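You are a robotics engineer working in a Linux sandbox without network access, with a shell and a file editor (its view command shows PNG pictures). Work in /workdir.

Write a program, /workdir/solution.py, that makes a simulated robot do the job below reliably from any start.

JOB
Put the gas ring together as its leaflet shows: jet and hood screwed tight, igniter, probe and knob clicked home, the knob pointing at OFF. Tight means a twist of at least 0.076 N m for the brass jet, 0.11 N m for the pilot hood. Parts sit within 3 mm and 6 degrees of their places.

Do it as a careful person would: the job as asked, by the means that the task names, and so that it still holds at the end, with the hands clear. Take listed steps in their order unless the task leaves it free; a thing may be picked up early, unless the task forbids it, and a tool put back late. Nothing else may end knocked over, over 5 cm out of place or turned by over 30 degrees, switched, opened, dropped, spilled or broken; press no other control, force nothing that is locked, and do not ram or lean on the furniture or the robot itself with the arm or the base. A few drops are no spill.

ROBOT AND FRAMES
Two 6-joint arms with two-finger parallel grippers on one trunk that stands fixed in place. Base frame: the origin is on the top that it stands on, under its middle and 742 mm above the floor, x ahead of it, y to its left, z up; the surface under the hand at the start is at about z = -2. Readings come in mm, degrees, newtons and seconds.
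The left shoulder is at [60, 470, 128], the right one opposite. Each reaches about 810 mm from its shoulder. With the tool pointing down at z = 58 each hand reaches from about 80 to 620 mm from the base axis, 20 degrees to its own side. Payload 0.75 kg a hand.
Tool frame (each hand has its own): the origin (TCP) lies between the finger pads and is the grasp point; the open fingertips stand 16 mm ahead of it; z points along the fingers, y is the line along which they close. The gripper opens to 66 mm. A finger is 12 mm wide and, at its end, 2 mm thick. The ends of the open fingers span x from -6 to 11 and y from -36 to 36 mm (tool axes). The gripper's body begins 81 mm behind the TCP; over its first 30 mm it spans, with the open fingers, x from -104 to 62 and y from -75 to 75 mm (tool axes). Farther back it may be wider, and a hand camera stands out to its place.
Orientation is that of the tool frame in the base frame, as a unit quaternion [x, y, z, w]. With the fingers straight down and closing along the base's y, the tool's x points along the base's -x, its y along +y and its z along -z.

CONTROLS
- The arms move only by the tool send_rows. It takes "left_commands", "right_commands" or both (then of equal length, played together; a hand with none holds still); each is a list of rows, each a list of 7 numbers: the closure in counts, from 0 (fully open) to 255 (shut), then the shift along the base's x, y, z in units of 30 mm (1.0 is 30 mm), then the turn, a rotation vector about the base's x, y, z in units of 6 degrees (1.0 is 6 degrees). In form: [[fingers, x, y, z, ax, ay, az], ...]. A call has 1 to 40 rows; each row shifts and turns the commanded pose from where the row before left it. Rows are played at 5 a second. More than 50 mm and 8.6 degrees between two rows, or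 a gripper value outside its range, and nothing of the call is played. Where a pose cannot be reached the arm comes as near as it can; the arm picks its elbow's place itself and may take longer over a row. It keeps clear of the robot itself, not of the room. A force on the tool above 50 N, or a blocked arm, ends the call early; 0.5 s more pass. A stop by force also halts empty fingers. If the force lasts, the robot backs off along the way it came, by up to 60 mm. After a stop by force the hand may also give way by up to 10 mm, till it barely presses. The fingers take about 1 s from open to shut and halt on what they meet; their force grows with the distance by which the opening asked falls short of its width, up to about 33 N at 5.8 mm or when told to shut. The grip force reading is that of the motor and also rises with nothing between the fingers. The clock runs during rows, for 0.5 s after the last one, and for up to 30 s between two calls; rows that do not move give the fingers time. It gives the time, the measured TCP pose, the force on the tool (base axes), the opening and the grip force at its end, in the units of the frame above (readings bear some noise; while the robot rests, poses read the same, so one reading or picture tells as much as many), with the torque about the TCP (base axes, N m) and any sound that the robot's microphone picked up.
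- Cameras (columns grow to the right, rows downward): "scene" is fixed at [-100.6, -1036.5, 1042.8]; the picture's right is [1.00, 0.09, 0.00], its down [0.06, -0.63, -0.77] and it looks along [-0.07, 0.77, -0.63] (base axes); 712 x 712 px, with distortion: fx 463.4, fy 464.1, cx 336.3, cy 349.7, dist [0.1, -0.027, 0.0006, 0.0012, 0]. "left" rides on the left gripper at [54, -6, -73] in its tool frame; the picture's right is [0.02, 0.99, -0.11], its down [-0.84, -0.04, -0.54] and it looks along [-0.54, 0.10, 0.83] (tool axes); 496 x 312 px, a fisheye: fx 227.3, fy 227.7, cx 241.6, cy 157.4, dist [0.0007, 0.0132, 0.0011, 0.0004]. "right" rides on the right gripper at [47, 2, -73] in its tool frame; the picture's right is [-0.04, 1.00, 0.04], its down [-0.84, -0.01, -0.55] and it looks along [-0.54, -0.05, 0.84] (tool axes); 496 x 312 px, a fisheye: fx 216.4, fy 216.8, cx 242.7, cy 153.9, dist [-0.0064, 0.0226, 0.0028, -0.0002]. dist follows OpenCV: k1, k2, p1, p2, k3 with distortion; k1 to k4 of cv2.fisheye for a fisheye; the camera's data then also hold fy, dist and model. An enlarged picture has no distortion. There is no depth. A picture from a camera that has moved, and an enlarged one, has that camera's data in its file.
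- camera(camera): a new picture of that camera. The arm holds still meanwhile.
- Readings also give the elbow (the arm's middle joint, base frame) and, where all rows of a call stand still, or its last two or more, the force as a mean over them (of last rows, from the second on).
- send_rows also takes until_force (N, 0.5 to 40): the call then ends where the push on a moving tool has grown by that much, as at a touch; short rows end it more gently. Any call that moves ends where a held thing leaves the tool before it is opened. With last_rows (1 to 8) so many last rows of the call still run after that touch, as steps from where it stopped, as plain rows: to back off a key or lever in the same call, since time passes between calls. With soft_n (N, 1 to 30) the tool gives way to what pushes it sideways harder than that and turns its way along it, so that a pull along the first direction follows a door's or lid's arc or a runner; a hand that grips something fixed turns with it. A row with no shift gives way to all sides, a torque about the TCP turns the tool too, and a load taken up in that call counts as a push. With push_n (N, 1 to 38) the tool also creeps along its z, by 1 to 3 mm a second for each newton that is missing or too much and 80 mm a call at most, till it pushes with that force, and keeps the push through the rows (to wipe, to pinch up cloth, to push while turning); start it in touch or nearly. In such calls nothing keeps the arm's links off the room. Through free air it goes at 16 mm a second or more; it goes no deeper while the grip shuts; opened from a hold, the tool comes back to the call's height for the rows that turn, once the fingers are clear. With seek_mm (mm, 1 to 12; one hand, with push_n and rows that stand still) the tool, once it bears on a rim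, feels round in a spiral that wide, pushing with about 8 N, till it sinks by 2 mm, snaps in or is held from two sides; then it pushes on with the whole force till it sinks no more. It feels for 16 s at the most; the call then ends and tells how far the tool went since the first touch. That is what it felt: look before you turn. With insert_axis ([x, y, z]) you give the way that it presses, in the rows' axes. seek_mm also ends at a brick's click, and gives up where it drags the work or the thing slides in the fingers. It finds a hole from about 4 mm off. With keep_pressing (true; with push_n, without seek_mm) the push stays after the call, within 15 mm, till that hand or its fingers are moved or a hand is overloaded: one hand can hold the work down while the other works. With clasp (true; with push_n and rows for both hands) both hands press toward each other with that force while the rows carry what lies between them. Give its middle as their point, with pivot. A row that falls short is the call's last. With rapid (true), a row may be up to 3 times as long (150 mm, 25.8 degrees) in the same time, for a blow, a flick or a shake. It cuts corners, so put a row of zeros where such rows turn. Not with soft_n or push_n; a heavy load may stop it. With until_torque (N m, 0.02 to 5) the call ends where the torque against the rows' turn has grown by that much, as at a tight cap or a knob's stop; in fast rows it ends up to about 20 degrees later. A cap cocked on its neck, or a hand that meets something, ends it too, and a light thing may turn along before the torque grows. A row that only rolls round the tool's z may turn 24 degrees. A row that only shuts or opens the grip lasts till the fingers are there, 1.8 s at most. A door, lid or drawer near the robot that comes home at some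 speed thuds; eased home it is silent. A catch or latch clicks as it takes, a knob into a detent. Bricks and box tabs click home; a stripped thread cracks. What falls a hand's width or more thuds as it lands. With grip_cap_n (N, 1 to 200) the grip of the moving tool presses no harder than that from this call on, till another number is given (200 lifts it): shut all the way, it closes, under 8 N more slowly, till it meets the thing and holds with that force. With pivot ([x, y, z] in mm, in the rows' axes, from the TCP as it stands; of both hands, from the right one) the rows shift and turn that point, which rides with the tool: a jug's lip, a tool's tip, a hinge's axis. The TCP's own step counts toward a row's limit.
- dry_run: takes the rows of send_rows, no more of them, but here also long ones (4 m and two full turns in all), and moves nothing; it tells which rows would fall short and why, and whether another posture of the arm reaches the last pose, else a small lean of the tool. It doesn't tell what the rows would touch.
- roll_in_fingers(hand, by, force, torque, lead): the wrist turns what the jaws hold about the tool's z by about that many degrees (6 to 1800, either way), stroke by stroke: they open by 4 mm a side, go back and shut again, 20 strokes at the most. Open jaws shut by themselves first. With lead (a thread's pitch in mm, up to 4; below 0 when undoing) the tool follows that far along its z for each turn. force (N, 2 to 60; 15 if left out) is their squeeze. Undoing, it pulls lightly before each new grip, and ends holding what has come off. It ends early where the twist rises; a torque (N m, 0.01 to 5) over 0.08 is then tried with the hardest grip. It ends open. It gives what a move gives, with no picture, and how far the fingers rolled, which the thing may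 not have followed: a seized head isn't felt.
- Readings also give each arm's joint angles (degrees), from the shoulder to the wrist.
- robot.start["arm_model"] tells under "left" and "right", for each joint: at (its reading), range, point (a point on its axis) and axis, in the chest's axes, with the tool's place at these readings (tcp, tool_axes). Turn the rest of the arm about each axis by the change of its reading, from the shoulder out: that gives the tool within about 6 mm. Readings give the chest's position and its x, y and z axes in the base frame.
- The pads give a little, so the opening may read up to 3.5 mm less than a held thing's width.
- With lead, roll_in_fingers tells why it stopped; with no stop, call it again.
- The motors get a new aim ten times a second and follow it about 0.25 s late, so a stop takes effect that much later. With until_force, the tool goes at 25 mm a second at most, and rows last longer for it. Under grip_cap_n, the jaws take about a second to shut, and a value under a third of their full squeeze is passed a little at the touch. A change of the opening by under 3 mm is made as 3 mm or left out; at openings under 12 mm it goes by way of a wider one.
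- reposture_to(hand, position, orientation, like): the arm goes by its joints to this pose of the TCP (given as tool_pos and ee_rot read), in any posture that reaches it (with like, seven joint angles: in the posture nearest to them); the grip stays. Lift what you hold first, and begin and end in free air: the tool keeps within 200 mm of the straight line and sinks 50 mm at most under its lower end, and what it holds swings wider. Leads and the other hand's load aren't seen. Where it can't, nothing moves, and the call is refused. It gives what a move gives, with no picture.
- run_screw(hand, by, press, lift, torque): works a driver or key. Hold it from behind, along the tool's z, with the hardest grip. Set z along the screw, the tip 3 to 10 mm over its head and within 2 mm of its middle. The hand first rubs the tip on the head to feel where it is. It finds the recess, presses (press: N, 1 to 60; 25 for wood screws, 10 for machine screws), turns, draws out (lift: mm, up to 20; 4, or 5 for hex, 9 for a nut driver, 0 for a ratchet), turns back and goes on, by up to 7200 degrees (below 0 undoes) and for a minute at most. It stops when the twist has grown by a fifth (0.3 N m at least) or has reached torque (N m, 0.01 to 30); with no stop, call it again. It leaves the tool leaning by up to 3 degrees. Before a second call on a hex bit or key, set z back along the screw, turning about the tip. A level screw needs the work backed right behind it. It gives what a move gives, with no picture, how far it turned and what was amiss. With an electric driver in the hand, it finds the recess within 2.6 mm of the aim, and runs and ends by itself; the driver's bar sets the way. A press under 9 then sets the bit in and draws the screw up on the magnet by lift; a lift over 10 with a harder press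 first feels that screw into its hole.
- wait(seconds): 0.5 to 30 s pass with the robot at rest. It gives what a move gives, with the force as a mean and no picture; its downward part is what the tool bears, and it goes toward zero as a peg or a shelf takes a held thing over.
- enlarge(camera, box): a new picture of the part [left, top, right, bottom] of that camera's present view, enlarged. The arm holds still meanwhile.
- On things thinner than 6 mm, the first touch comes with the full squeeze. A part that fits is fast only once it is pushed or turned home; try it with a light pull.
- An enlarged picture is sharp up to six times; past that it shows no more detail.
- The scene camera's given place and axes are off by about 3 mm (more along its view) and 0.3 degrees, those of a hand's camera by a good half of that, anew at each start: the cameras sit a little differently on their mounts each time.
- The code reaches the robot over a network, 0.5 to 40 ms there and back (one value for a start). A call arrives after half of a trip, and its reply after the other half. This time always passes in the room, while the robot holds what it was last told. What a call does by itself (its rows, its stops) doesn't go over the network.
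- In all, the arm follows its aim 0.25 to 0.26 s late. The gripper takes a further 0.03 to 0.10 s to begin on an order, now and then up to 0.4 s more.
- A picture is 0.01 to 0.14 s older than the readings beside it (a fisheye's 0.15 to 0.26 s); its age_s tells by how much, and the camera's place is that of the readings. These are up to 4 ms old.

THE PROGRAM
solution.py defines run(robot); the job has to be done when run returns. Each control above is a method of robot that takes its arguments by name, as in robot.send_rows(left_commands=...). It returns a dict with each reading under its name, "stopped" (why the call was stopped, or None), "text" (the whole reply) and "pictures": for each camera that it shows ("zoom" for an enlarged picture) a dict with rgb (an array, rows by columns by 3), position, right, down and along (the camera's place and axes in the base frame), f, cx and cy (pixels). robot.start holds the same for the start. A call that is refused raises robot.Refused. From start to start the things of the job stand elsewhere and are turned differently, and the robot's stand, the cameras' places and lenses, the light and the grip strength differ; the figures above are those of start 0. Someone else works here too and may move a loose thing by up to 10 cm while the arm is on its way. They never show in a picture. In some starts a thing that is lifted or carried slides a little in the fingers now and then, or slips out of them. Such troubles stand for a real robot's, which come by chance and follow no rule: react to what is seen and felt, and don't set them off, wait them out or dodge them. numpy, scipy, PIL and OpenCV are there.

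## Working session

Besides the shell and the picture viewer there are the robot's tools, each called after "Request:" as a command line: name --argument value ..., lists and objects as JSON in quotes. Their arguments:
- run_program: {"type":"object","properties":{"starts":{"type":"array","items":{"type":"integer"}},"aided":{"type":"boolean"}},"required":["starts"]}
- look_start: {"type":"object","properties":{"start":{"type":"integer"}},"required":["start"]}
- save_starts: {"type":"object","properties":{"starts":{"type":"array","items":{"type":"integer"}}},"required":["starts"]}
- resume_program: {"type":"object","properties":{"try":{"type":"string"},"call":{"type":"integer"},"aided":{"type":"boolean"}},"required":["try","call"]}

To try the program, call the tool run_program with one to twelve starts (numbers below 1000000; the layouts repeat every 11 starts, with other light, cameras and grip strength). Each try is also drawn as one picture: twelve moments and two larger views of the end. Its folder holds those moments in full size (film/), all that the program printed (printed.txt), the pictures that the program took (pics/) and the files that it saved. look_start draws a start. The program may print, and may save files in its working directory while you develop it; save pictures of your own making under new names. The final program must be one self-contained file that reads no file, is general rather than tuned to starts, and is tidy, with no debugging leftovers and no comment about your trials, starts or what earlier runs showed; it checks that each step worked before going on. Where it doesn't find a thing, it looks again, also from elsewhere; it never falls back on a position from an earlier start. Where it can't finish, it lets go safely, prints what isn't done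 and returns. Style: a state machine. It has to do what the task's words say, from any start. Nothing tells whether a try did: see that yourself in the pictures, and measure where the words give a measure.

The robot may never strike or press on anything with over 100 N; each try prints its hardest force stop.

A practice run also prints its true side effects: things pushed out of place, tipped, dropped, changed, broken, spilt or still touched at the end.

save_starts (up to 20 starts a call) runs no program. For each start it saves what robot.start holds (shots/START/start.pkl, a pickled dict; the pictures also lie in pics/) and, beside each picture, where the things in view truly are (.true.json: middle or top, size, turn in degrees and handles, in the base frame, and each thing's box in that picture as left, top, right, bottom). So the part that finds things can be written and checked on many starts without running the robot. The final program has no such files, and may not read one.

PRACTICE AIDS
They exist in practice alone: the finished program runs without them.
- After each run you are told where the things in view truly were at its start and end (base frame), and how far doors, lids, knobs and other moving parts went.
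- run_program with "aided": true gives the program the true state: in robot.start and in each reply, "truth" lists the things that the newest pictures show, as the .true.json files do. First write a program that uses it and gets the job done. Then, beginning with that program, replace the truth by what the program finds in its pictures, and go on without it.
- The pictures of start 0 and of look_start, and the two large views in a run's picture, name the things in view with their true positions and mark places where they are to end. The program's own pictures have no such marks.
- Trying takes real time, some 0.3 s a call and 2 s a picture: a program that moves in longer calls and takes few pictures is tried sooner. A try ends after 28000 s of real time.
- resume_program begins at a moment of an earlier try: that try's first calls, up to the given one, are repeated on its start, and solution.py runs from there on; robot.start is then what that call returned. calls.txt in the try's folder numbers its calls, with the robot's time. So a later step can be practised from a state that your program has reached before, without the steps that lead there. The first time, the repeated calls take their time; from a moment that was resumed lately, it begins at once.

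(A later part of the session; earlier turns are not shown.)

```bash
cd /workdir && cat src/c_vision.py
```

```text
# ------------------------------------------------------------------ vision

Fit = namedtuple("Fit", "pose score information")
SCORE = attrgetter("score")


def spread(pose, shifts, degrees, frame=None):
    """Covariance, in a thing's own axes, of its errors along and about the axes of a frame (upright by default)."""
    T = inv(pose) @ (shift(*pose[:3, 3]) if frame is None else frame)
    A = np.kron(np.eye(2), T[:3, :3])
    A[:3, 3:] = np.cross(T[:3, 3], T[:3, :3].T).T
    A *= np.r_[shifts, np.multiply(degrees, DEG)]
    return A @ A.T


def camera_pose(data):
    T = shift(*data["position"])
    T[:3, :3] = Rotation.from_matrix(np.c_[data["right"], data["down"], data["along"]]).as_matrix()
    return T


class Picture:
    """An enlarged (pinhole) picture of a hand camera."""

    def __init__(self, data, arm):
        self.arm, self.camera_read = arm, camera_pose(data)
        self.f, self.centre = data["f"], np.array([data["cx"], data["cy"]])
        self.rgb = data["rgb"]
        self.fingers = finger_shape(arm.width)
        self.update()

    def smooth(self):
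        return cv2.GaussianBlur(self.rgb.astype(np.float32) + 25, (0, 0), 0.8)

    def update(self):
        """Take the camera's pose from the arm's present calibration."""
        arm = self.arm
        self.tool = arm.tool_at(solve(arm.shoulder, self.camera_read @ inv(arm.given_mount)))
        self.camera = self.tool @ arm.mount
        self.view = inv(self.camera)

    def project(self, points):
        X = apply(self.view, points)
        return self.f * X[..., :2] / np.maximum(X[..., 2:], 1e-3) + self.centre

    def shows(self, points, screens=()):
        """Which points lie in the picture and are hidden neither by the fingers nor by a (shape, pose) screen."""
        pixels = self.project(points)
        shown = (pixels > 3).all(1) & (pixels < np.array(self.rgb.shape[1::-1]) - 4).all(1)
        for shape, pose in [(self.fingers, self.tool), *screens]:
            back = inv(pose)
            shown[shown] = ~shape.hides((back @ self.camera)[:3, 3], apply(back, points[shown]), 0.4)
        return shown

    def samples(self, shape, pose, screens=()):
        """The visible edge points of a shape, their pixels and their normals in the picture."""
        eye = (inv(pose) @ self.camera)[:3, 3]
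        points, directions, seen = shape.outline(eye)
        pixels = self.project(apply(pose, points))
        tangents = self.project(apply(pose, points + 0.01 * directions)) - pixels
        length = norm(tangents, axis=1)
        seen &= length * norm(points - eye, axis=1) > 0.002 * self.f
        seen[seen] = ~shape.hides(eye, points[seen], -0.08)
        seen[seen] = self.shows(apply(pose, points[seen]), screens)
        return points[seen], pixels[seen], tangents[seen, ::-1] * (-1, 1) / length[seen, None]

    def edges_near(self, pixels, normals, reach):
        """Offsets and strengths of the picture's edges along each normal."""
        steps = np.arange(-reach - 2, reach + 3)
        smooth, colour = self.smooth(), 0
        for aside in range(-2, 3):
            at = (pixels + aside * normals[:, ::-1] * (1, -1))[:, None] + steps[:, None] * normals[:, None]
            colour += cv2.remap(smooth, at.astype(np.float32), None, cv2.INTER_LINEAR, borderMode=cv2.BORDER_REPLICATE)
        contrast = norm(np.log(colour[:, 3:-1] / colour[:, 1:-3]), axis=2)
        slope = norm(colour[:, 2:] - colour[:, :-2], axis=2)
        a, b, c = slope[:, :-2], slope[:, 1:-1], slope[:, 2:]
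        peak = (b > a) & (b >= c) & (contrast > 0.05)
        offsets = steps[2:-2] + np.where(peak, 0.5 * (a - c) / np.minimum(a - 2 * b + c, -1e-9), 0)
        return offsets, peak * contrast ** 2 / (contrast ** 2 + 0.15 ** 2)

    def fit(self, shape, prior, covariance, start=None, screens=(), reach=12):
        """Draw a shape's edges onto the picture's, by soft matches that are narrowed step by step."""
        pose, pull = prior if start is None else start, inv(covariance)
        stages = ((reach, reach / np.array([2, 2, 3, 3, 4])), (6, (2.5, 2, 1.5, 1.5, 1.2)), (3, (1, 0.9, 0.8, 0.8)))
        for span, sigmas in stages:
            points, pixels, normals = self.samples(shape, pose, screens)
            if len(points) < 8:
                return Fit(prior, 0.0, pull)
            offsets, strength = self.edges_near(pixels, normals, span)
            for sigma in sigmas:
                gaps = offsets - ((self.project(apply(pose, points)) - pixels) * normals).sum(1, keepdims=True)
                match = strength * np.exp(-0.5 * (gaps / sigma) ** 2)
                total = match.sum(1) + 1e-9
                weight = total / (total + 0.15)
                T = self.view @ pose
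                X = apply(T, points)
                slope = (np.c_[normals, -(normals * X[:, :2]).sum(1) / X[:, 2]] * self.f / X[:, 2:]) @ T[:3, :3]
                J = np.c_[slope, np.cross(points, slope)] / sigma
                information = J.T @ (J * weight[:, None]) + pull
                push = J.T @ (weight * (match * gaps).sum(1) / total / sigma) - pull @ log(inv(prior) @ pose)
                pose = pose @ exp(np.linalg.solve(information, push))
        return Fit(pose, weight.sum() / (len(weight) + 4), information)

    CELL = 3

    @cached_property
    def edge_maps(self):
        """Coarse maps of edge strength for twelve directions."""
        gx, gy = (cv2.Sobel(np.log(self.smooth()), cv2.CV_32F, i, 1 - i) / 4 for i in (1, 0))
        a, b, power = (gx * gx - gy * gy).sum(2), 2 * (gx * gy).sum(2), (gx * gx + gy * gy).sum(2) + 1e-9
        maps = []
        for k in np.arange(12, dtype=np.float32) * np.pi / 6:
            edge = np.maximum((a * np.cos(k) + b * np.sin(k)) / power, 0) ** 3 * power / (power + 0.12 ** 2)
            edge = cv2.dilate(edge, np.ones((self.CELL, self.CELL)))[::self.CELL, ::self.CELL]
            maps.append(cv2.GaussianBlur(edge, (0, 0), 0.7))
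        return np.array(maps)

    @cached_property
    def tints(self):
        """Coarse maps of log(red / green), log(blue / green) and log(green)."""
        levels = np.log(cv2.GaussianBlur(self.rgb.astype(np.float32) + 10, (0, 0), 1.3))[::self.CELL, ::self.CELL]
        return np.dstack([levels[..., ::2] - levels[..., 1:2], levels[..., 1]])

    def cells(self, points):
        """Rows and columns of points in the coarse maps."""
        pixels = np.clip(np.round(self.project(points) / self.CELL), 0, np.array(self.tints.shape[1::-1]) - 1).astype(int)
        return pixels[..., 1], pixels[..., 0]

    @cached_property
    def clear(self):
        """A coarse map of where neither a finger nor the picture's border is."""
        mask = np.zeros(self.tints.shape[:2], np.uint8)
        mask[1:-1, 1:-1] = 1
        for hull in self.fingers.hulls:
            corners = np.clip(self.project(apply(self.tool, hull[:12])) / self.CELL, -9000, 9000)
            cv2.fillConvexPoly(mask, cv2.convexHull(corners.astype(np.int32)), 0)
        return mask > 0

    def share(self, colour, points):
        """How many of the points (..., n, 3) have that colour."""
        at = self.cells(points)
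        tints = self.tints[at] - self.arm.table_tint
        return (((tints > colour[0]) & (tints < colour[1])).all(-1) & self.clear[at]).mean(-1)

    def halo(self, points, margin=4.0):
        """Points just outside the outline that these points have in the picture."""
        ray = points.mean(0) - self.camera[:3, 3]
        ways = np.cross(ray, circle(1, 0, 14) @ self.camera[:3, :3].T)
        ways /= norm(ways, axis=1, keepdims=True)
        return points[(points @ ways.T).argmax(0)] + margin * ways

    def vote(self, shape, pose, shifts, screens=()):
        """The best of these shifts of a shape by its outline: (score, pose)."""
        points, _, normals = self.samples(shape, shift(*shifts.mean(0)) @ pose, screens)
        some = slice(None, None, len(points) // 150 + 1)
        directions = np.round(np.arctan2(normals[some, 1], normals[some, 0]) * 12 / np.pi).astype(int) % 12
        at = self.cells(apply(pose, points[some]) + shifts[:, None])
        votes = (self.edge_maps[directions, *at] * self.clear[at]).sum(1) / (len(directions) + 10)
        return votes.max(), shift(*shifts[votes.argmax()]) @ pose

    def search(self, shape, poses, reach_mm, screens=()):
        """Slide a shape's outlines over the picture; gives (score, pose) for each pose, the best first."""
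        r = min(int(reach_mm * self.f / norm((poses[0] - self.camera)[:3, 3]) / self.CELL) + 1, 90)
        maps = np.pad(self.edge_maps, ((0, 0), (r, r + 1), (r, r + 1)))
        found = []
        for pose in poses:
            _, pixels, normals = self.samples(shape, pose, screens)
            votes = np.zeros((2 * r + 1, 2 * r + 1), np.float32)
            directions = np.round(np.arctan2(normals[:, 1], normals[:, 0]) * 12 / np.pi).astype(int) % 12
            for (x, y), k in zip(np.round(pixels / self.CELL).astype(int), directions):
                votes += maps[k, y:y + 2 * r + 1, x:x + 2 * r + 1]
            step = (np.array(np.unravel_index(votes.argmax(), votes.shape))[::-1] - r) * self.CELL
            depth = apply(self.view @ pose, [shape.middle])[0, 2]
            found.append((votes.max() / (len(pixels) + 10), shift(*self.camera[:3, :2] @ step * depth / self.f) @ pose))
        return sorted(found, key=lambda item: -item[0])

    def match(self, kind, guesses, reach_mm, shifts, degrees, frame=None, screens=()):
        """The best fit of a part near some guesses, of which the first is the likeliest."""
        poses = [guess @ spin for guess in guesses for spin in kind.spins]
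        first = self.search(kind.marked, poses[:len(kind.spins)], reach_mm, screens)[:2]
        others = self.search(kind.marked, poses[len(kind.spins):], reach_mm, screens)[:3] if len(guesses) > 1 else []
        fits = []
        for k, (_, start) in enumerate(first + others):
            prior = min(poses, key=lambda pose: norm(pose[:3, :3] - start[:3, :3]))
            fit = self.fit(kind.marked, prior, spread(prior, shifts, degrees, frame), start, screens, 9)
            fits.append((fit.score + 0.03 * (k < len(first)), fit))
        best = max(fits, key=lambda item: item[0])[1]
        if kind.round:
            spin = inv(best.pose) @ guesses[0]
            best = best._replace(pose=best.pose @ turn(2, np.arctan2(spin[1, 0] - spin[0, 1], spin[0, 0] + spin[1, 1])))
        return best

    def detail(self, points):
        """Pixels per mm on some points; 0 where the picture does not show them."""
        X = apply(self.view, points).mean(0)
        return (self.clear[self.cells(points)].mean() > 0.7) * self.f / np.sqrt(norm(X) * abs(X[2]))


def table_tint(pictures):
    """The table is the greenest large thing in view."""
    tints = np.vstack([picture.tints[picture.clear] for picture in pictures])
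    rough = np.median(tints[tints[:, 0] < np.percentile(tints[:, 0], 20)], axis=0)
    return np.median(tints[abs(tints - rough)[:, :2].max(1) < 0.06], axis=0)


def best_pictures(pictures, points, count):
    """The pictures that show some points best, each from another place."""
    rays = [picture.camera[:3, 3] - points.mean(0) for picture in pictures]
    merits = [picture.detail(points) * np.sqrt(abs(ray[2]) / norm(ray)) for picture, ray in zip(pictures, rays)]
    chosen = []
    for i in np.argsort(merits)[::-1]:
        if merits[i] > max(0.5, 0.45 * max(merits)) and all(norm(rays[i] - rays[k]) > 20 for k in chosen):
            chosen.append(i)
    return [pictures[i] for i in chosen[:count]]


def locate(picture, shape, guess, reach_mm):
    """Fit a large shape whose pose is known only roughly."""
    poses = [guess @ rz(a) @ shift(z=z) for a in range(-9, 10, 3) for z in (-14, 0, 14)]
    starts = [pose for _, pose in picture.search(shape, poses, reach_mm)[:3]]
    for _ in range(2):
        best = max((picture.fit(shape, T, spread(T, [20] * 3, [8] * 3)) for T in starts), key=SCORE)
        starts = [best.pose]
    return best


def find_body(shape, pictures):
    """The best fit of the body, a bright cream box on the green table, in pictures of uncalibrated cameras."""
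    deck = box(np.linspace(-86, 152, 8), (-86, -48, 48, 86), (DECK,))
    around = np.vstack([box((-120, 185), (-85, -30, 30, 85), (15,)), box((-85, -25, 32, 90, 150), (-120, 120), (15,))])
    headings, guesses = rz(range(0, 180, 10)), []
    for picture in pictures:
        grid = box(range(40, 620, 15), picture.tool[1, 3] + np.arange(-450, 451, 15), (0,))
        merits = np.array([sum(picture.share(colour, apply(T, points) + grid[:, None])
                               for colour, points in ((CREAM, deck), (BRIGHT, deck), (TABLE, around))) for T in headings])
        for _ in range(2):
            i, k = np.unravel_index(merits.argmax(), merits.shape)
            guesses.append((merits.max(), picture, shift(*grid[k]) @ headings[i]))
            merits[:, norm(grid - grid[k], axis=1) < 70] = 0
    best = Fit(WORLD, 0.0, None)
    for _, picture, pose in sorted(guesses, key=lambda guess: -guess[0])[:12]:
        middle = pose @ shift(32.6)
        fit = max((locate(picture, shape, T, 50) for T in middle @ rz([-10, 10, 170, 190]) @ shift(-32.6)), key=SCORE)
        fit = max((locate(picture, shape, T, 8) for T in fit.pose @ rz([0, 90, 180, 270])), key=SCORE)
        near = norm((fit.pose - picture.camera)[:3, 3]) < 520 and fit.pose[2, 2] > 0.97
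        print("   guess", np.array([_, fit.score, near]), fit.pose[:3, 3])  #DBG
        best = max(best, fit, key=SCORE) if near else best
        if best.score > 0.68:
            break
    return best


PATCH = box(range(-24, 24, 2), range(-24, 24, 2), (0,))


def candidates(kind, pictures, patches, attitudes, grounds):
    """Places on some patches with the colour and outline of a part: (votes, pose, picture), the best first."""
    hits = []
    for patch in patches:
        for picture in best_pictures(pictures, patch + PATCH[::35] + kind.shape.middle * UP, 3):
            if not picture.share(kind.colour, apply(shift(*patch) @ attitudes[0], kind.core) + PATCH[::5, None]).any():
                continue
            for pose in shift(*patch) @ attitudes:
                shifts = PATCH[picture.share(kind.colour, apply(pose, kind.core) + PATCH[:, None]) > 0.55]
                halos = picture.halo(apply(pose, kind.shape.corners)) + shifts[:, None]
                shifts = shifts[sum(picture.share(colour, halos) for colour in grounds) > 0.25]
                if len(shifts):
                    hits.append((*picture.vote(kind.shape, pose, shifts), picture))
    return sorted(hits, key=lambda hit: -hit[0])


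def confirm(kind, pose, pictures, grounds, screens):
    """Try a part's pose on those pictures in which nothing hides it; gives their scores and a better pose."""
    scores = []
    for picture in pictures:
        if picture.shows(apply(pose, kind.core), screens).mean() < 0.6:
            continue
        start = picture.search(kind.shape, [pose], 5, screens)[0][1]
        fit = picture.fit(kind.shape, pose, spread(pose, (5, 5, 0.5), (0.5, 0.5, 5)), start, screens, 6)
        pose = fit.pose if fit.score > 0.4 else pose
        halo = picture.halo(apply(fit.pose, kind.shape.corners))
        scores.append(fit.score * min(1, 0.3 + picture.share(kind.colour, apply(fit.pose, kind.core)))
                      * min(1, 0.55 + 0.6 * sum(picture.share(colour, halo) for colour in grounds)))
    return scores, pose


def detect(kind, pictures, patches, attitudes, grounds, screens, tries):
    """Look for a kind of part that lies on surfaces of some colours; gives (score, pose), the best first."""
    found, tried = [], []
    for _, pose, picture in candidates(kind, pictures, patches, attitudes, grounds):
        fresh = sum(norm(pose[:3, 3] - other) < 14 for other in tried) < 2
        if len(found) < tries and fresh and picture.shows(apply(pose, kind.core), screens).mean() > 0.6:
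            tried.append(pose[:3, 3])
            views = [picture, *best_pictures(pictures, apply(pose, kind.shape.corners), 3)[::-1]]
            scores, pose = confirm(kind, pose, views, grounds, screens)
            found.append((sum(scores) / max(len(scores), 2.2), pose))
    return sorted(found, key=lambda item: -item[0])
```

```bash
cd /workdir && cat src/d_arm.py src/e_plan.py
```

```text
# -------------------------------------------------------------------- arms

SLACK = np.array([0.2, 0.9, 0.45, 0.18, 0.28, 0.18]) * DEG  # half the joints' friction band
STIFFNESS = np.array([100.0, 205, 200, 30, 100, 6]) * 1000  # N mm per radian
TOUCH = 9.5  # N: an upward force that the joints' friction does not explain
FULL_GRIP = 200  # N: lifts the cap on the grip


class Arm:
    """One arm with its gripper and camera.

    q holds the joint angles as read, aim those that are commanded.  The true
    angles differ from q by constant offsets, which calibration finds.
    """

    def __init__(self, robot, side):
        self.robot, self.side = robot, side
        start = robot.start
        self.shoulder = np.add(start["arm_model"][side]["point"][1], np.round(start["chest position"]))
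        self.offsets, self.stand = np.zeros(6), np.eye(4)
        self.mounts_read = []
        self.calm = True
        self.closure, self.grip = 0.0, FULL_GRIP
        self.snaps = 0  # parts that were heard to snap in while this arm moved, less those heard to pop out
        self.note(start)
        self.aim = self.q
        self.lens = start["pictures"][side]
        self.mount = self.given_mount = inv(self.tool) @ camera_pose(self.lens)

    def note(self, reply):
        T = shift(*reply[self.side + "_tool_pos"])
        T[:3, :3] = Rotation.from_quat(reply[self.side + "_ee_rot"]).as_matrix()
        self.q = solve(self.shoulder, T)
        self.width = reply[self.side + "_width"]
        self.force = np.array(reply[self.side + "_ft_force"])
        self.twist = -T[:3, 2] @ reply[self.side + "_ft_torque"]  # against a clockwise roll
        heard = reply["text"].partition("heard:")[2]
        self.snaps += heard.count("snap") - heard.count("pop")

    def tool_at(self, q):
        return self.stand @ links(self.shoulder, q + self.offsets)[1]

    @property
    def tool(self):
        return self.tool_at(self.q)

    def joints(self, T):
        return solve(self.shoulder, inv(self.stand) @ T) - self.offsets

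    def strain(self, T):
        """A cost of tool poses: infinite out of reach, high near the joints' limits or the mast."""
        q = self.joints(T)
        out = (T[..., :3, 3] - HAND * T[..., :3, 2] - self.shoulder)[..., :2]
        along = np.clip(-out @ self.shoulder[:2] / (out * out).sum(-1), 0, 1)
        mast = norm(self.shoulder[:2] + along[..., None] * out, axis=-1, keepdims=True)
        room = np.concatenate([np.minimum(q - LOWER_LIMITS, UPPER_LIMITS - q) / DEG, (mast - 75) / 2], -1)
        return np.where(room.min(-1) < 0, np.inf, np.clip(1 - room / 15, 0, 1).sum(-1))

    def zoom(self, centre, half):
        """A picture of a square of the camera's view."""
        if not self.calm:
            self.note(self.robot.wait(seconds=0.5))
            self.calm = True
        size = np.array(self.lens["rgb"].shape[1::-1])
        half = np.clip(half, 42, size[1] / 2)
        centre = np.clip(centre, half, size - half)
        data = self.robot.enlarge(camera=self.side, box=np.r_[centre - half, centre + half].tolist())["pictures"]["zoom"]
        self.mounts_read.append(log(inv(links(self.shoulder, self.q)[1]) @ camera_pose(data)))
        return Picture(data, self)

    def picture(self, point, radius):
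        """A picture of the ball of that radius round a point."""
        X = apply(inv(self.tool @ self.mount), [point])[0]
        aside = norm(X[:2]) + 1e-9
        centre = X[:2] / aside * np.arctan2(aside, X[2]) * self.lens["f"] + (self.lens["cx"], self.lens["cy"])
        return self.zoom(centre, np.arctan2(radius, norm(X)) * self.lens["f"])

    def panorama(self):
        """A wide picture, and overlapping sharper ones of what lies beyond the fingertips."""
        return [self.zoom((self.lens["cx"] + aside, 0), half) for aside, half in ((0, np.inf), (-95, 72), (0, 88), (95, 72))]

    def command(self, aim):
        """The pose to command so that the arm sags to these joint angles."""
        reach = norm((links(self.shoulder, aim)[1] @ shift(z=-130))[:2, 3] - self.shoulder[:2])
        return links(self.shoulder, aim - np.array([0, reach / 310, 0.4, 0, 0, 0]) * DEG)[1]

    def play(self, aims, grip=FULL_GRIP):
        """Command these joint angles one after the other."""
        rows = []
        for aim in aims:
            A, B = self.command(self.aim), self.command(aim)
            step = np.r_[(B - A)[:3, 3] / 30, log(B @ inv(A))[3:] / (6 * DEG)]
            n = int(max(norm(step[:3]) / 1.65, norm(step[3:]) / 1.42)) + 1
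            rows += [[self.closure, *(step / n).round(5).tolist()]] * n
            self.aim = aim
        for i in range(0, len(rows), 40):
            options = {} if grip == self.grip else {"grip_cap_n": grip}
            reply = self.robot.send_rows(**{self.side + "_commands": rows[i:i + 40]}, **options)
            self.grip = grip
            self.note(reply)
            self.calm = False
            if reply["stopped"]:
                self.aim = self.q
                raise Trouble(f"the {self.side} arm was stopped: {reply['stopped']}")

    def rest(self):
        self.play([self.aim])

    def set_jaws(self, opening):
        self.closure = float(np.clip(255 * (1 - opening / 66), 0, 255))

    def jaws(self, opening):
        self.set_jaws(opening)
        self.rest()

    def follow(self, path):
        """Go through joint angles in free air, leading each joint by its friction."""
        aims, start, q, lead = [], self.q, self.q, np.clip(self.aim - self.q, -SLACK, SLACK)
        for goal in path:
            lead = np.clip(lead + 5 * (goal - q), -SLACK, SLACK)
            aims.append(goal + lead)
            q = goal
        self.play(aims + aims[-1:])
        dragged = (abs(lead) >= SLACK) & (abs(self.q - start) > SLACK)
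        self.aim = self.q + np.where(dragged, lead, np.clip(self.aim - self.q, -SLACK, SLACK))

    def line(self, start, end, pace):
        """Joint angles along a straight line between two tool poses."""
        move = log(inv(start) @ end)
        n = int(max(norm(move[:3]) / pace, norm(move[3:]) / (8 * DEG))) + 1
        return self.joints(np.array([start @ exp(move * k / n) for k in range(1, n + 1)]))

    def glide(self, T, pace=15):
        self.follow(self.line(self.tool, T, pace))

    def joint_step(self, step, twist=np.zeros(3), tip=PAD):
        """The change of the joints that shifts the tool and turns it about the point tip (tool frame)."""
        J = jacobian(self.shoulder, self.q + self.offsets)
        return np.linalg.solve(J, np.r_[step - np.cross(twist, self.tool[:3, :3] @ tip), twist])

    def error(self, goal, tip):
        """The way from the point tip (tool frame) to its place at a tool pose."""
        return (goal - self.tool)[:3] @ np.r_[tip, 1]

    def reversal(self, way):
        """What takes the load off the joints and carries them through their friction, if going that way turns them back."""
        lead, change = self.aim - self.q, self.joint_step(30 * way)
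        return (lead @ change < 0) * (np.clip(np.clip(lead, -SLACK, SLACK) + change, -0.8 * SLACK, 0.8 * SLACK) - lead)

    def creep(self, goal, way, tip, pace=(2, 10), gain=0.5, lag=22.0):
        """Go along the unit vector way to a tool pose in short steps that keep the point tip on its line.

        Ends early where the hand bears on something or lags that far behind.  Gives the distance that is left.
        """
        behind, error, lead = 0.0, self.error(goal, tip), self.reversal(way)
        while error @ way > 0.6 and behind < lag and (self.force[2] < TOUCH or way[2] > 0):
            left = error @ way
            step = min(np.clip(0.35 * left, *pace), max(left, 1.0))
            twist = 0.7 * gain * log(goal @ inv(self.tool))[3:]
            self.play([self.aim + lead + self.joint_step(gain * (error - left * way) + step * way, twist, tip)])
            error, lead = self.error(goal, tip), 0
            behind = max(0.0, behind + step - 1.3 * (left - error @ way))
        return error @ way

    def centre(self, goal, tip):
        """Bring the point tip right over its place, without going down."""
        for _ in range(6):
            error = self.error(goal, tip) * (1, 1, 0)
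            if norm(error) < 0.55 or self.force[2] > TOUCH:
                break
            self.play([self.aim + self.joint_step(0.55 * error)])

    def flex(self, force, tip=PAD):
        """How far the command must shift for the point tip to push harder by that force."""
        J = jacobian(self.shoulder, self.q)
        return np.r_[force, np.cross(self.tool[:3, :3] @ tip, force)] @ J / STIFFNESS

    def press(self, newtons):
        self.play([self.aim + self.flex(-newtons * UP)])

    def wiggle(self, degrees, tip):
        """Twist to and fro about the upright through the point tip, which takes the friction out of a close fit."""
        axis = shift(*apply(self.tool, [tip])[0])
        path = self.joints(axis @ rz(degrees * np.array([1, 2, 1, 0, -1, -2, -1, 0]) / 2) @ inv(axis) @ self.tool)
        self.play(np.clip(path, LOWER_LIMITS - 5 * DEG, UPPER_LIMITS + 5 * DEG) + self.aim - self.q)

    def lower(self, goal, tip, slack, catch, degrees):
        """Creep down to within slack of a pose.

        Where the point tip sticks no farther than catch from its line, it is pushed toward that and wiggled.
        """
        sideways, snaps = np.zeros(6), self.snaps
        for _ in range(6):
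            if self.creep(goal, -UP, tip, (2, 3.5), 0.3) < slack:
                break
            error = self.error(goal, tip) * (1, 1, 0)
            print("   stuck", self.error(goal, tip), self.force)  #DBG
            if norm(error) > catch or self.snaps != snaps:
                break
            push = self.flex(0.9 * error / max(norm(error), 0.8), tip)
            sideways += push
            self.play([self.aim + push])
            self.wiggle(degrees, tip)
        if sideways.any():
            self.play([self.aim - sideways])
            self.creep(goal, -UP, tip, (2, 3.5), 0.3)

    def unload(self):
        for _ in range(6):
            if self.force[2] < 8:
                break
            self.press(0.6 * (3 - self.force[2]))

    def roll(self, degrees, grip=FULL_GRIP):
        """Turn the wrist alone; clockwise, as seen along the fingers, is above 0."""
        steps = np.linspace(0, degrees * DEG, int(abs(degrees) / 8.2) + 2)[1:]
        self.play(self.aim + steps[:, None] * np.eye(6)[5], grip)
# ---------------------------------------------------------------- planning

STAND_OFF = 42.0  # of the hand before it goes in for a grasp
REACH = 590.0  # from the shoulder to the wrist, while travelling
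LEAFLET_SLOPE = 1.75  # it leans back on a stand at the table's far side


def disc(radius):
    return cv2.getStructuringElement(cv2.MORPH_ELLIPSE, (2 * radius + 1,) * 2)


class Terrain:
    """A height map of the table, with copies that are grown sideways by rising margins."""

    CELL, CORNER, SIZE = 2.0, np.array([-200, -1200]), np.array([520, 1200])

    def __init__(self, chart, hulls):
        heights = np.maximum(chart, self.paint(hulls), dtype=np.float32)
        self.maps = np.array([cv2.dilate(heights, disc(radius)).ravel() for radius in (0, 1, 2, 4, 8)])

    @classmethod
    def cells(cls, points):
        return np.clip(np.round((points[..., :2] - cls.CORNER) / cls.CELL), 0, cls.SIZE - 1).astype(np.int32)

    @classmethod
    def places(cls):
        return np.dstack([*(np.indices(cls.SIZE) * cls.CELL + cls.CORNER[:, None, None]), np.zeros(cls.SIZE)])

    @classmethod
    def paint(cls, hulls):
        heights = np.full(cls.SIZE, -99, np.float32)
        for hull in sorted(hulls, key=lambda corners: corners[:, 2].max()):
            cv2.fillConvexPoly(heights, cv2.convexHull(cls.cells(hull)[:, ::-1].copy()), hull[:, 2].max())
        return heights

    @classmethod
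    def uncharted(cls):
        """What is allowed for before the table has been looked at."""
        return np.clip(LEAFLET_SLOPE * (cls.places()[..., 0] - 490), 100, 260).astype(np.float32)

    @classmethod
    def carve(cls, pictures, table, known, racked):
        """Chart the things that have no model: wherever a picture shows bare table, the line of sight is free."""
        places = cls.places()
        heights = np.full(cls.SIZE, 110, np.float32)
        for z in (0, 12, 25, 40, 60, 85):
            unsure = heights > z
            free = sum(p.share(TABLE, places[unsure, None] + (table + z) * UP) for p in pictures)
            heights[unsure] = np.where(free > (z > 0), z, heights[unsure])
        heights = cv2.medianBlur(heights, 5)
        x, bare = places[..., 0], heights == 0
        near, far = np.where(bare, x, 999).min(0), np.where(bare, x, 0).max(0)
        wall = np.percentile(far[bare.any(0)], 85)
        far = ndimage.minimum_filter1d(ndimage.median_filter(np.where(far > 440, far, wall), 61), 25)
        heights[(x < near) | (cv2.dilate(cls.paint(known), disc(5)) > table)] = 0
        if racked:
            rack = cls.paint([np.vstack(racked)]) > table
            heights[rack] = np.minimum(heights[rack], 20)
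        heights = np.minimum(heights, 4 * cls.CELL * cv2.distanceTransform((heights > 0).astype(np.uint8), cv2.DIST_L2, 5))
        heights = cv2.morphologyEx(heights, cv2.MORPH_OPEN, disc(5))
        beyond = np.where(far < wall - 90, np.minimum(LEAFLET_SLOPE * (x - far), 260), 900)
        return np.where(x > wall + 30, 900, np.where(x > far, beyond, heights)).astype(np.float32)

    def crowding(self, points):
        """A cost for each cloud of points: 0 with ample room, infinite in collision."""
        index = self.cells(points) @ (self.SIZE[1], 1)
        touched = sum((points[..., 2] < heights[index]).any(-1) for heights in self.maps)
        return np.array([0, 0.4, 1.5, 3, 6, np.inf])[touched]


def hold_costs(arm, tools, opening, lift, terrain):
    """What it costs to take or leave a part at each of these tool poses."""
    lean = angle_deg(tools[..., :3, 2], -UP)
    glance = angle_deg((tools @ arm.mount)[..., :3, 2], -UP)
    cost = arm.strain(tools) + arm.strain(tools @ shift(z=-STAND_OFF)) / 2 + arm.strain(shift(z=lift) @ tools) / 2
    cost += np.where(lean > 56, np.inf, lean / 25 + (lean / 35) ** 2) + np.maximum(glance - 40, 0) / 15
    able = np.isfinite(cost)
    cost[able] += terrain.crowding(apply(tools[able], hand_skin(opening)))
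    return cost


def raised(arm, T, height, reach):
    """Joint angles for the tool pose lifted to that height, and drawn in till the wrist is within reach."""
    if height <= T[2, 3] and reach == REACH:
        return arm.joints(T)
    T = shift(z=height - T[2, 3]) @ T
    wrist = T[:3, 3] - HAND * T[:3, 2] - arm.shoulder
    excess = max(0, 1 - np.sqrt(max(reach ** 2 - wrist[2] ** 2, 200 ** 2)) / norm(wrist[:2]))
    return np.clip(arm.joints(shift(*-excess * wrist[:2]) @ T), LOWER_LIMITS - 5 * DEG, UPPER_LIMITS + 2 * DEG)


def between(a, b, n):
    """Joint angles from a to b in about n steps, the first and the last half as long."""
    return a + np.r_[(np.arange(n) + 0.5) / n, 1][:, None] * (b - a)


def find_path(arm, goal, terrain, load):
    """Joint angles that take the hand, and the points load (tool frame), up and over to above a pose."""
    skin = np.vstack([hand_skin(20)[::2], hand_skin(66)[::2], load])
    low = max(arm.tool[2, 3], goal[2, 3])
    options = []
    for reach, height in itertools.product((REACH, 420), np.arange(low, max(low, 290) + 1, 15)):
        vias = [raised(arm, T, height, r) for T, r in ((arm.tool, REACH), (arm.tool, reach), (goal, reach), (goal, REACH))]
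        path, cost = list(arm.line(arm.tool, arm.tool_at(vias[0]), 25)), 0
        for a, b in zip(vias, vias[1:]):
            if (a != b).any():
                n = int(max(norm((arm.tool_at(b) - arm.tool_at(a))[:3, 3]) / 38, abs(b - a).max() / (8 * DEG))) + 1
                path += list(between(a, b, n))
                cost = max(cost, terrain.crowding(apply(arm.tool_at(between(a, b, 3 * n)), skin) - 11 * UP).max())
        options.append((cost, -height, path))
        if cost < 1:
            break
    return min(options, key=lambda option: option[:2])[2]


def viewpoints(arm, point, distances, terrain):
    """Tool poses, clear of everything, from which the camera sees a point over its fingers."""
    cameras = np.array([shift(*point) @ rz(heading) @ ry(180 - slant) @ rz(roll) @ shift(z=-distance) @ rx(-12)
                        for heading in range(0, 360, 45) for slant in (12, 30, 46)
                        for roll in range(0, 360, 45) for distance in distances])
    tools = cameras @ inv(arm.mount)
    tools = tools[(arm.strain(tools) < 0.6) & (angle_deg(tools[:, :3, 2], -UP) < 48)]
    return tools[terrain.crowding(apply(tools, hand_skin(66)[::3]) - 25 * UP) == 0]


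def varied(arm, tools, count):
    """Some of these tool poses whose joint angles differ widely, in the order of the wrist's roll."""
    q = arm.joints(tools) * (2, 2, 2, 1.5, 1.5, 0.8)
    gap = norm(q - arm.q * (2, 2, 2, 1.5, 1.5, 0.8), axis=1)
    chosen = []
    for _ in range(min(count, len(tools))):
        chosen.append(gap.argmax())
        gap = np.minimum(gap, norm(q - q[chosen[-1]], axis=1))
    return tools[sorted(chosen, key=lambda i: -q[i, 5] * np.copysign(1, arm.q[5]))]


def resight(picture, shape, body, scale):
    """Fit the nominal body where it looks as the true one should by the present calibration."""
    picture.update()
    expected = picture.view @ body
    expected[:3, 3] /= scale
    return locate(picture, shape, picture.camera @ expected, 8)


def calibrate(arms, sightings, body):
    """Find the arms' joint offsets and camera mounts from sightings (picture, fit) of the nominal body.

    Gives the body's pose and scale, and the root mean square of the weighted residuals.
    """
    least = max(0.5, 0.85 * np.median([fit.score for _, fit in sightings] or [0]))
    sightings = [(picture, picture.view @ fit.pose, fit.information) for picture, fit in sightings if fit.score > least]
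    if any(sum(picture.arm is arm for picture, _, _ in sightings) < 3 for arm in arms):
        raise Trouble("too few pictures show the body")
    noise = np.diag(np.r_[[0.25] * 3, [0.06 * DEG] * 3] ** 2)
    weights = [inv(np.linalg.cholesky(inv(information) + noise)) for _, _, information in sightings]
    sigma = np.r_[[2.5 * DEG] * 6, [2.0] * 3, [0.25 * DEG] * 3, [1.5] * 3, [0.5 * DEG] * 3]
    for arm in arms:
        arm.given_mount = exp(np.mean(arm.mounts_read, axis=0))
    heading = np.arctan2(body[1, 0], body[0, 0])

    def adopt(x):
        for arm, errors in zip(arms, x[5:].reshape(-1, 18) * sigma):
            arm.offsets, arm.mount = errors[:6], arm.given_mount @ exp(errors[6:12])
            arm.stand = shift(*arm.shoulder) @ exp(errors[12:]) @ shift(*-arm.shoulder)
        return shift(*(body[:2, 3] + 40 * x[:2]), 10 * x[2]) @ turn(2, heading + 0.2 * x[3]), 1 + 0.06 * x[4]

    def residuals(x):
        pose, scale = adopt(x)
        out = []
        for (picture, seen, _), weight in zip(sightings, weights):
            picture.update()
            expected = picture.view @ pose
            expected[:3, 3] /= scale
            out.append(weight @ log(inv(seen) @ expected))
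        return np.r_[np.ravel(out), x]

    best = least_squares(residuals, np.zeros(5 + 18 * len(arms)), loss="soft_l1", f_scale=2.0).x
    return *adopt(best), np.sqrt(np.mean(residuals(best) ** 2))
```

```bash
cd /workdir && cat src/f_scene.py src/g_route.py
```

```text
# --------------------------------------------------------------- the scene

# A step of the leaflet: the part, the part that carries it, and its seat on that one.
Step = namedtuple("Step", "name base seat")
STEPS = [
    Step("jet", "body", shift(z=DECK + 14.78)),
    Step("igniter", "body", shift(-BUSH, -BUSH, DECK + 7.6)),
    Step("probe", "body", shift(BUSH, -BUSH, DECK + 7.6)),
    Step("collar", "body", shift(z=DECK + 5.7)),
    Step("dish", "body", shift(z=DECK)),
    Step("cross", "collar", shift(z=31.4)),
    *[Step("head", "cross", shift(*peg)) for peg in circle(PEG, 16.74, 4)],
    Step("hood", "cross", shift(z=32.6)),
    *[Step("support", "body", socket) for socket in SOCKETS],
    Step("knob", "body", shift(*SPINDLE, DECK + 3.64) @ rz(90)),
]
Misfit = namedtuple("Misfit", "aside high tilt_deg turn_deg")
LARGEST_FIRST = ("dish", "cross", "collar", "support", "knob", "probe", "igniter", "head", "hood", "jet")
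RACKED = {"support": 7.3, "igniter": 8.8, "probe": 8.8}  # how high their feet stand in the rack
FOUND = 0.45  # the least score of a part that counts as seen


def post(centre, radius, height):
    return np.vstack([circle(radius, 0, 16, centre), circle(radius, height, 16, centre)])


# The robot's own camera mast, shoulders and foot plates.
FIXTURES = [post((0, 0), 24, 900), post((0, 0), 46, 40),
            *[post((60, y), 72, 170) for y in (-470, 470)],
            *[box((-200, 165), (y - 108, y + 108), (0, 24)) for y in (-470, 470)]]


def grounds_at(height):
    """The colours round a part that lies that high: table, rack or body, dish."""
    return [colour for colour, lowest in ((TABLE, -np.inf), (CREAM, 4), (grey(-3, 0), DECK + 4)) if height > lowest]


class Part:
    """A loose part: where it lies, how well it was seen, and which grasps of each arm have failed on it."""

    def __init__(self, kind, pose, score=1.0):
        self.kind, self.pose, self.score = kind, pose, score
        self.seat = None  # the step in whose seat it has been left
        self.fast = False  # screwed tight or clicked home
        self.penalties = np.zeros((2, len(kind.grasps)))

    @property
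    def middle(self):
        return apply(self.pose, [self.kind.shape.middle])[0]

    @property
    def bottom(self):
        return apply(self.pose, self.kind.shape.corners)[:, 2].min()


class Scene:
    """The body, the parts that are mounted on it, the loose parts and a chart of all else."""

    def __init__(self):
        self.body = None
        self.mounted = {}  # index of a step: pose of its part on the part that carries it
        self.loose = []
        self.strays = set()  # names of parts that have got lost and may have tumbled
        self.chart = Terrain.uncharted()
        self.set_scale(1.0)

    def set_scale(self, scale):
        self.scale, self.kinds, self.body_shape = scale, make_kinds(scale), body_shape().scaled(scale)
        self.rebuild()

    def rebuild(self):
        self.assembly = self.body_shape.scaled(1)
        for shape, pose in map(self.piece, self.mounted):
            self.assembly.join(shape, inv(self.body) @ pose)

    @property
    def table(self):
        return self.body[2, 3]

    @property
    def centre(self):
        return apply(self.body, [self.body_shape.middle])[0]

    @property
    def todo(self):
        return [i for i in range(len(STEPS)) if i not in self.mounted]

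    def base_of(self, i):
        """The step whose part carries that of step i; None stands for the body."""
        return next((k for k in self.mounted if STEPS[k].name == STEPS[i].base), None)

    def piece(self, i):
        """The shape and pose of a mounted part or of the body."""
        if i is None:
            return self.body_shape, self.body
        return self.kinds[STEPS[i].name].shape, self.piece(self.base_of(i))[1] @ self.mounted[i]

    def group(self, i):
        """A mounted part with what it carries, or the body alone: its shape and pose, and the other pieces."""
        carried = [k for k in self.mounted if i is not None and self.base_of(k) == i]
        shape, pose = self.piece(i)
        shape = shape.scaled(1)
        for other, T in map(self.piece, carried):
            shape.join(other, inv(pose) @ T)
        return shape, pose, [self.piece(k) for k in self.mounted if k != i and k not in carried]

    def put(self, i, pose):
        """Note where a mounted part or the body is; what it carries goes along."""
        if i is None:
            self.body = level(pose)
        else:
            self.mounted[i] = inv(self.piece(self.base_of(i))[1]) @ level(pose)
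            self.rebuild()

    def unmount(self, i):
        """Count a mounted part as loose again, and give it."""
        part = Part(self.kinds[STEPS[i].name], self.piece(i)[1])
        part.seat = i
        self.loose.append(part)
        del self.mounted[i]
        self.rebuild()
        return part

    def seat_of(self, i):
        seat = STEPS[i].seat.copy()
        seat[:3, 3] *= self.scale
        return self.piece(self.base_of(i))[1] @ seat

    def misfit(self, i, pose):
        """How a pose differs from the seat of step i."""
        kind = self.kinds[STEPS[i].name]
        error = log(inv(kind.nearest(self.seat_of(i), pose)) @ pose)
        return Misfit(norm(error[:2]), error[2], norm(error[3:5]) / DEG, 0.0 if kind.round else error[5] / DEG)

    def parts(self, name):
        return [part for part in self.loose if part.kind.name == name]

    def lacking(self, name):
        return sum(STEPS[i].name == name for i in self.todo) - len(self.parts(name))

    def screens(self, without=None):
        return [(self.assembly, self.body)] + [(p.kind.shape, p.pose) for p in self.loose if p is not without]

    def hulls(self, without=None):
        return [apply(pose, hull) for shape, pose in self.screens(without) for hull in shape.hulls]

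    def terrain(self, without=None):
        if self.body is None:
            return Terrain(self.chart, FIXTURES)
        floor = self.table if without is None else min(self.table, without.bottom)
        return Terrain(self.chart + floor, [hull + floor * UP for hull in FIXTURES] + self.hulls(without))

    def find(self, name, pictures, patches, height, any_way):
        """Add the lacking parts of one name that lie at one height, upright or in any way."""
        kind, found = self.kinds[name], []
        for rest in kind.rests[:None if any_way else 1] if self.lacking(name) > 0 else []:
            found += detect(kind, pictures, patches + height * self.scale * UP, kind.attitudes(rest),
                            grounds_at(height), self.screens(), 10 + 6 * self.lacking(name))
        for score, pose in sorted(found, key=lambda item: -item[0]):
            core = apply(pose, kind.core)
            taken = any(shape.holds(apply(inv(T), core), 1).mean() > 0.2 for shape, T in self.screens())
            if (any_way or not taken) and score > .4: print("   found", name, round(score, 2), pose[:3, 3], pose[:3, 2], "OK" if score > FOUND and self.lacking(name) > 0 and not taken else "")  #DBG
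            if score > FOUND and not taken and self.lacking(name) > 0:
                self.loose.append(Part(kind, pose, score))

    def review(self, pictures):
        """Forget the loose parts that the pictures show not to be at their places."""
        for part in [part for part in self.loose if part.seat is None]:
            views = best_pictures(pictures, apply(part.pose, part.kind.shape.corners), 3)
            scores, _ = confirm(part.kind, part.pose, views, grounds_at(part.bottom - self.table), self.screens(part))
            print("   review", part.kind.name, round(part.score, 2), np.array(scores)) if scores else 0  #DBG
            if len(scores) > 1:
                part.score = np.mean(sorted(scores)[-2:])
        self.loose = [part for part in self.loose if part.score > FOUND]

    def take_stock(self, pictures):
        """Look for the parts that are not accounted for: first as they usually stand, then in any way."""
        patches = box(range(-36, 700, 48), self.centre[1] + np.arange(-624, 625, 48), (self.table,))
        bare = [all(p.share(TABLE, patch + 1.6 * PATCH) > 0.985 for p in best_pictures(pictures, patch + PATCH[::35], 2))
                for patch in patches]
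        patches = patches[~np.array(bare)]
        for name in LARGEST_FIRST:
            if name not in self.strays:
                self.find(name, pictures, patches, RACKED.get(name, 0), False)
        on_body = patches[self.body_shape.holds(apply(inv(self.body), patches), 24)]
        for where, height in ((patches, 0), (patches, RACKED["support"]), (on_body, DECK), (on_body, DECK + 7)):
            for name in LARGEST_FIRST:
                self.find(name, pictures, where, height, True)

    def draw_chart(self, pictures):
        racked = [part.pose[:3, 3] + circle(45, 0, 12) for part in self.loose if part.kind.name in RACKED]
        self.chart = Terrain.carve(pictures, self.table, self.hulls(), racked)
# ------------------------------------------------------------------ routes

TWISTS = {"jet": 0.076, "hood": 0.11}  # N m
CLICKS = ("igniter", "probe", "knob")
RELAY = 5.0  # the cost of putting a part down for a new grasp

# One pick and place: the arm, its grasp (index and pose on the part), where the
# part goes, the step whose seat that is (None on the table), and whether it stays there.
Move = namedtuple("Move", "cost side style intent target seat final")


def square(kind, grasps):
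    """Whether grasps are near enough to the part's axis for fastening it."""
    limit = 3.5 if kind.name in TWISTS else 22 if kind.name in CLICKS else 180
    return angle_deg(grasps[..., :3, 2], -UP) <= limit


class Router:
    """Finds how a part can get to a seat, by way of stops where one grasp does not do."""

    def __init__(self, scene, arms, part):
        self.scene, self.arms, self.part, self.kind = scene, arms, part, part.kind
        self.terrain = scene.terrain(part)

    def holds(self, pose, wound=False):
        """For each arm and grasp: the cost of holding the part at a pose, and the best of its symmetric turns.

        With wound, that is one which leaves the wrist a long clockwise stroke.
        """
        kind = self.kind
        tools = pose @ kind.turns[:, None] @ kind.grasps
        costs = np.array([hold_costs(arm, tools, kind.opening, kind.hover, self.terrain) for arm in self.arms])
        rolls = np.array([arm.joints(tools)[..., 5] for arm in self.arms])
        return costs.min(1) + kind.costs / 2, (costs + wound * rolls).argmin(1)

    def free_spots(self):
        """Places on the table with room: two that both arms reach well, and one near the part."""
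        bare = self.terrain.maps[0].reshape(Terrain.SIZE) < self.scene.table + 1
        spots = box(range(120, 520, 10), self.scene.centre[1] + np.arange(-400, 401, 10), [self.scene.table])
        room = cv2.distanceTransform(bare.astype(np.uint8), cv2.DIST_L2, 5)[tuple(Terrain.cells(spots).T)] * Terrain.CELL
        room -= max(self.kind.opening / 2, norm(self.kind.shape.corners[:, :2], axis=1).max())
        reaches = np.array([norm(spots[:, :2] - arm.shoulder[:2], axis=1) for arm in self.arms])
        shared = np.maximum(reaches.max(0) - 530, 0) / 3
        near = norm(spots - self.part.middle, axis=1) / 20 + abs(reaches.min(0) - 380) / 10
        found = []
        for burden in (shared, shared, near):
            k = np.where(room > 10, np.minimum(room, 40) - burden, -np.inf).argmax()
            found += [spots[k]] * bool(room[k] > 10)
            room[norm(spots - spots[k], axis=1) < 60] = 0
        return found

    def stops(self, step):
        """Where the part can be left for a new grasp: (pose, seat, cost)."""
        scene, kind = self.scene, self.kind
        seats = [i for i in scene.todo if STEPS[i].name == kind.name and (i == step or kind.name == "support")]
        stops = [(scene.seat_of(i), i, RELAY) for i in seats]
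        rests = [(WORLD, RELAY + 1)] * (kind.name != "support")
        if self.part.pose[2, 2] < 0.7:
            rests += [(rest, RELAY + 3) for rest in kind.rests if abs(rest[2, 2]) < 0.5]
        for spot, (rest, cost) in itertools.product(self.free_spots(), rests):
            headings = rz(range(0, 360, 90)) if kind.name == "knob" and rest is WORLD else kind.attitudes(rest, 45)
            stops += [(shift(*spot) @ heading, None, cost) for heading in headings]
        return stops

    def hardest_seat(self):
        """Of like seats, the one to fill first, so that the others can serve as stops."""
        take = self.holds(self.part.pose)[0]
        seats = {i: self.scene.seat_of(i) for i in self.scene.todo if STEPS[i].name == self.kind.name}
        return max(seats, key=lambda i: ((take + self.holds(seats[i])[0]).min(), norm(seats[i][:3, 3] - self.part.middle)))

    def next_move(self, step, held=None, set_down=False):
        """The first move of the cheapest route.  held is the move whose grasp is already taken, if any."""
        kind, seat = self.kind, self.scene.seat_of(step)
        take, turns = self.holds(self.part.pose, self.part.seat == step and kind.name in TWISTS)
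        take = take + self.part.penalties[:len(take)]
        if held:
            take[:] = np.inf
            take[held.side, held.style] = 0
        finish = np.where(square(kind, kind.grasps), self.holds(seat)[0], np.inf)
        options = [] if set_down else [(take + finish, seat, step, True)]
        if set_down or (take + finish).min() > RELAY + 2:
            stops = self.stops(step)
            leave = np.array([self.holds(pose)[0] for pose, _, _ in stops])
            fees = np.array([fee for _, _, fee in stops])
            ends = finish
            for _ in range(3):
                onward = leave + (fees + np.minimum((leave + ends).min((1, 2)), 99 if set_down else np.inf))[:, None, None]
                ends = np.minimum(finish, onward.min(0))
            options += [(take + costs, pose, index, False) for costs, (pose, index, _) in zip(onward, stops)
                        if index is None or not set_down]
        best = min(options, key=lambda option: option[0].min(), default=None)
        if best is None or np.isinf(best[0].min()):
            return None
        side, style = np.unravel_index(best[0].argmin(), take.shape)
        intent = held.intent if held else kind.turns[turns[side, style]] @ kind.grasps[style]
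        return Move(best[0].min(), side, style, intent, *best[1:])
```

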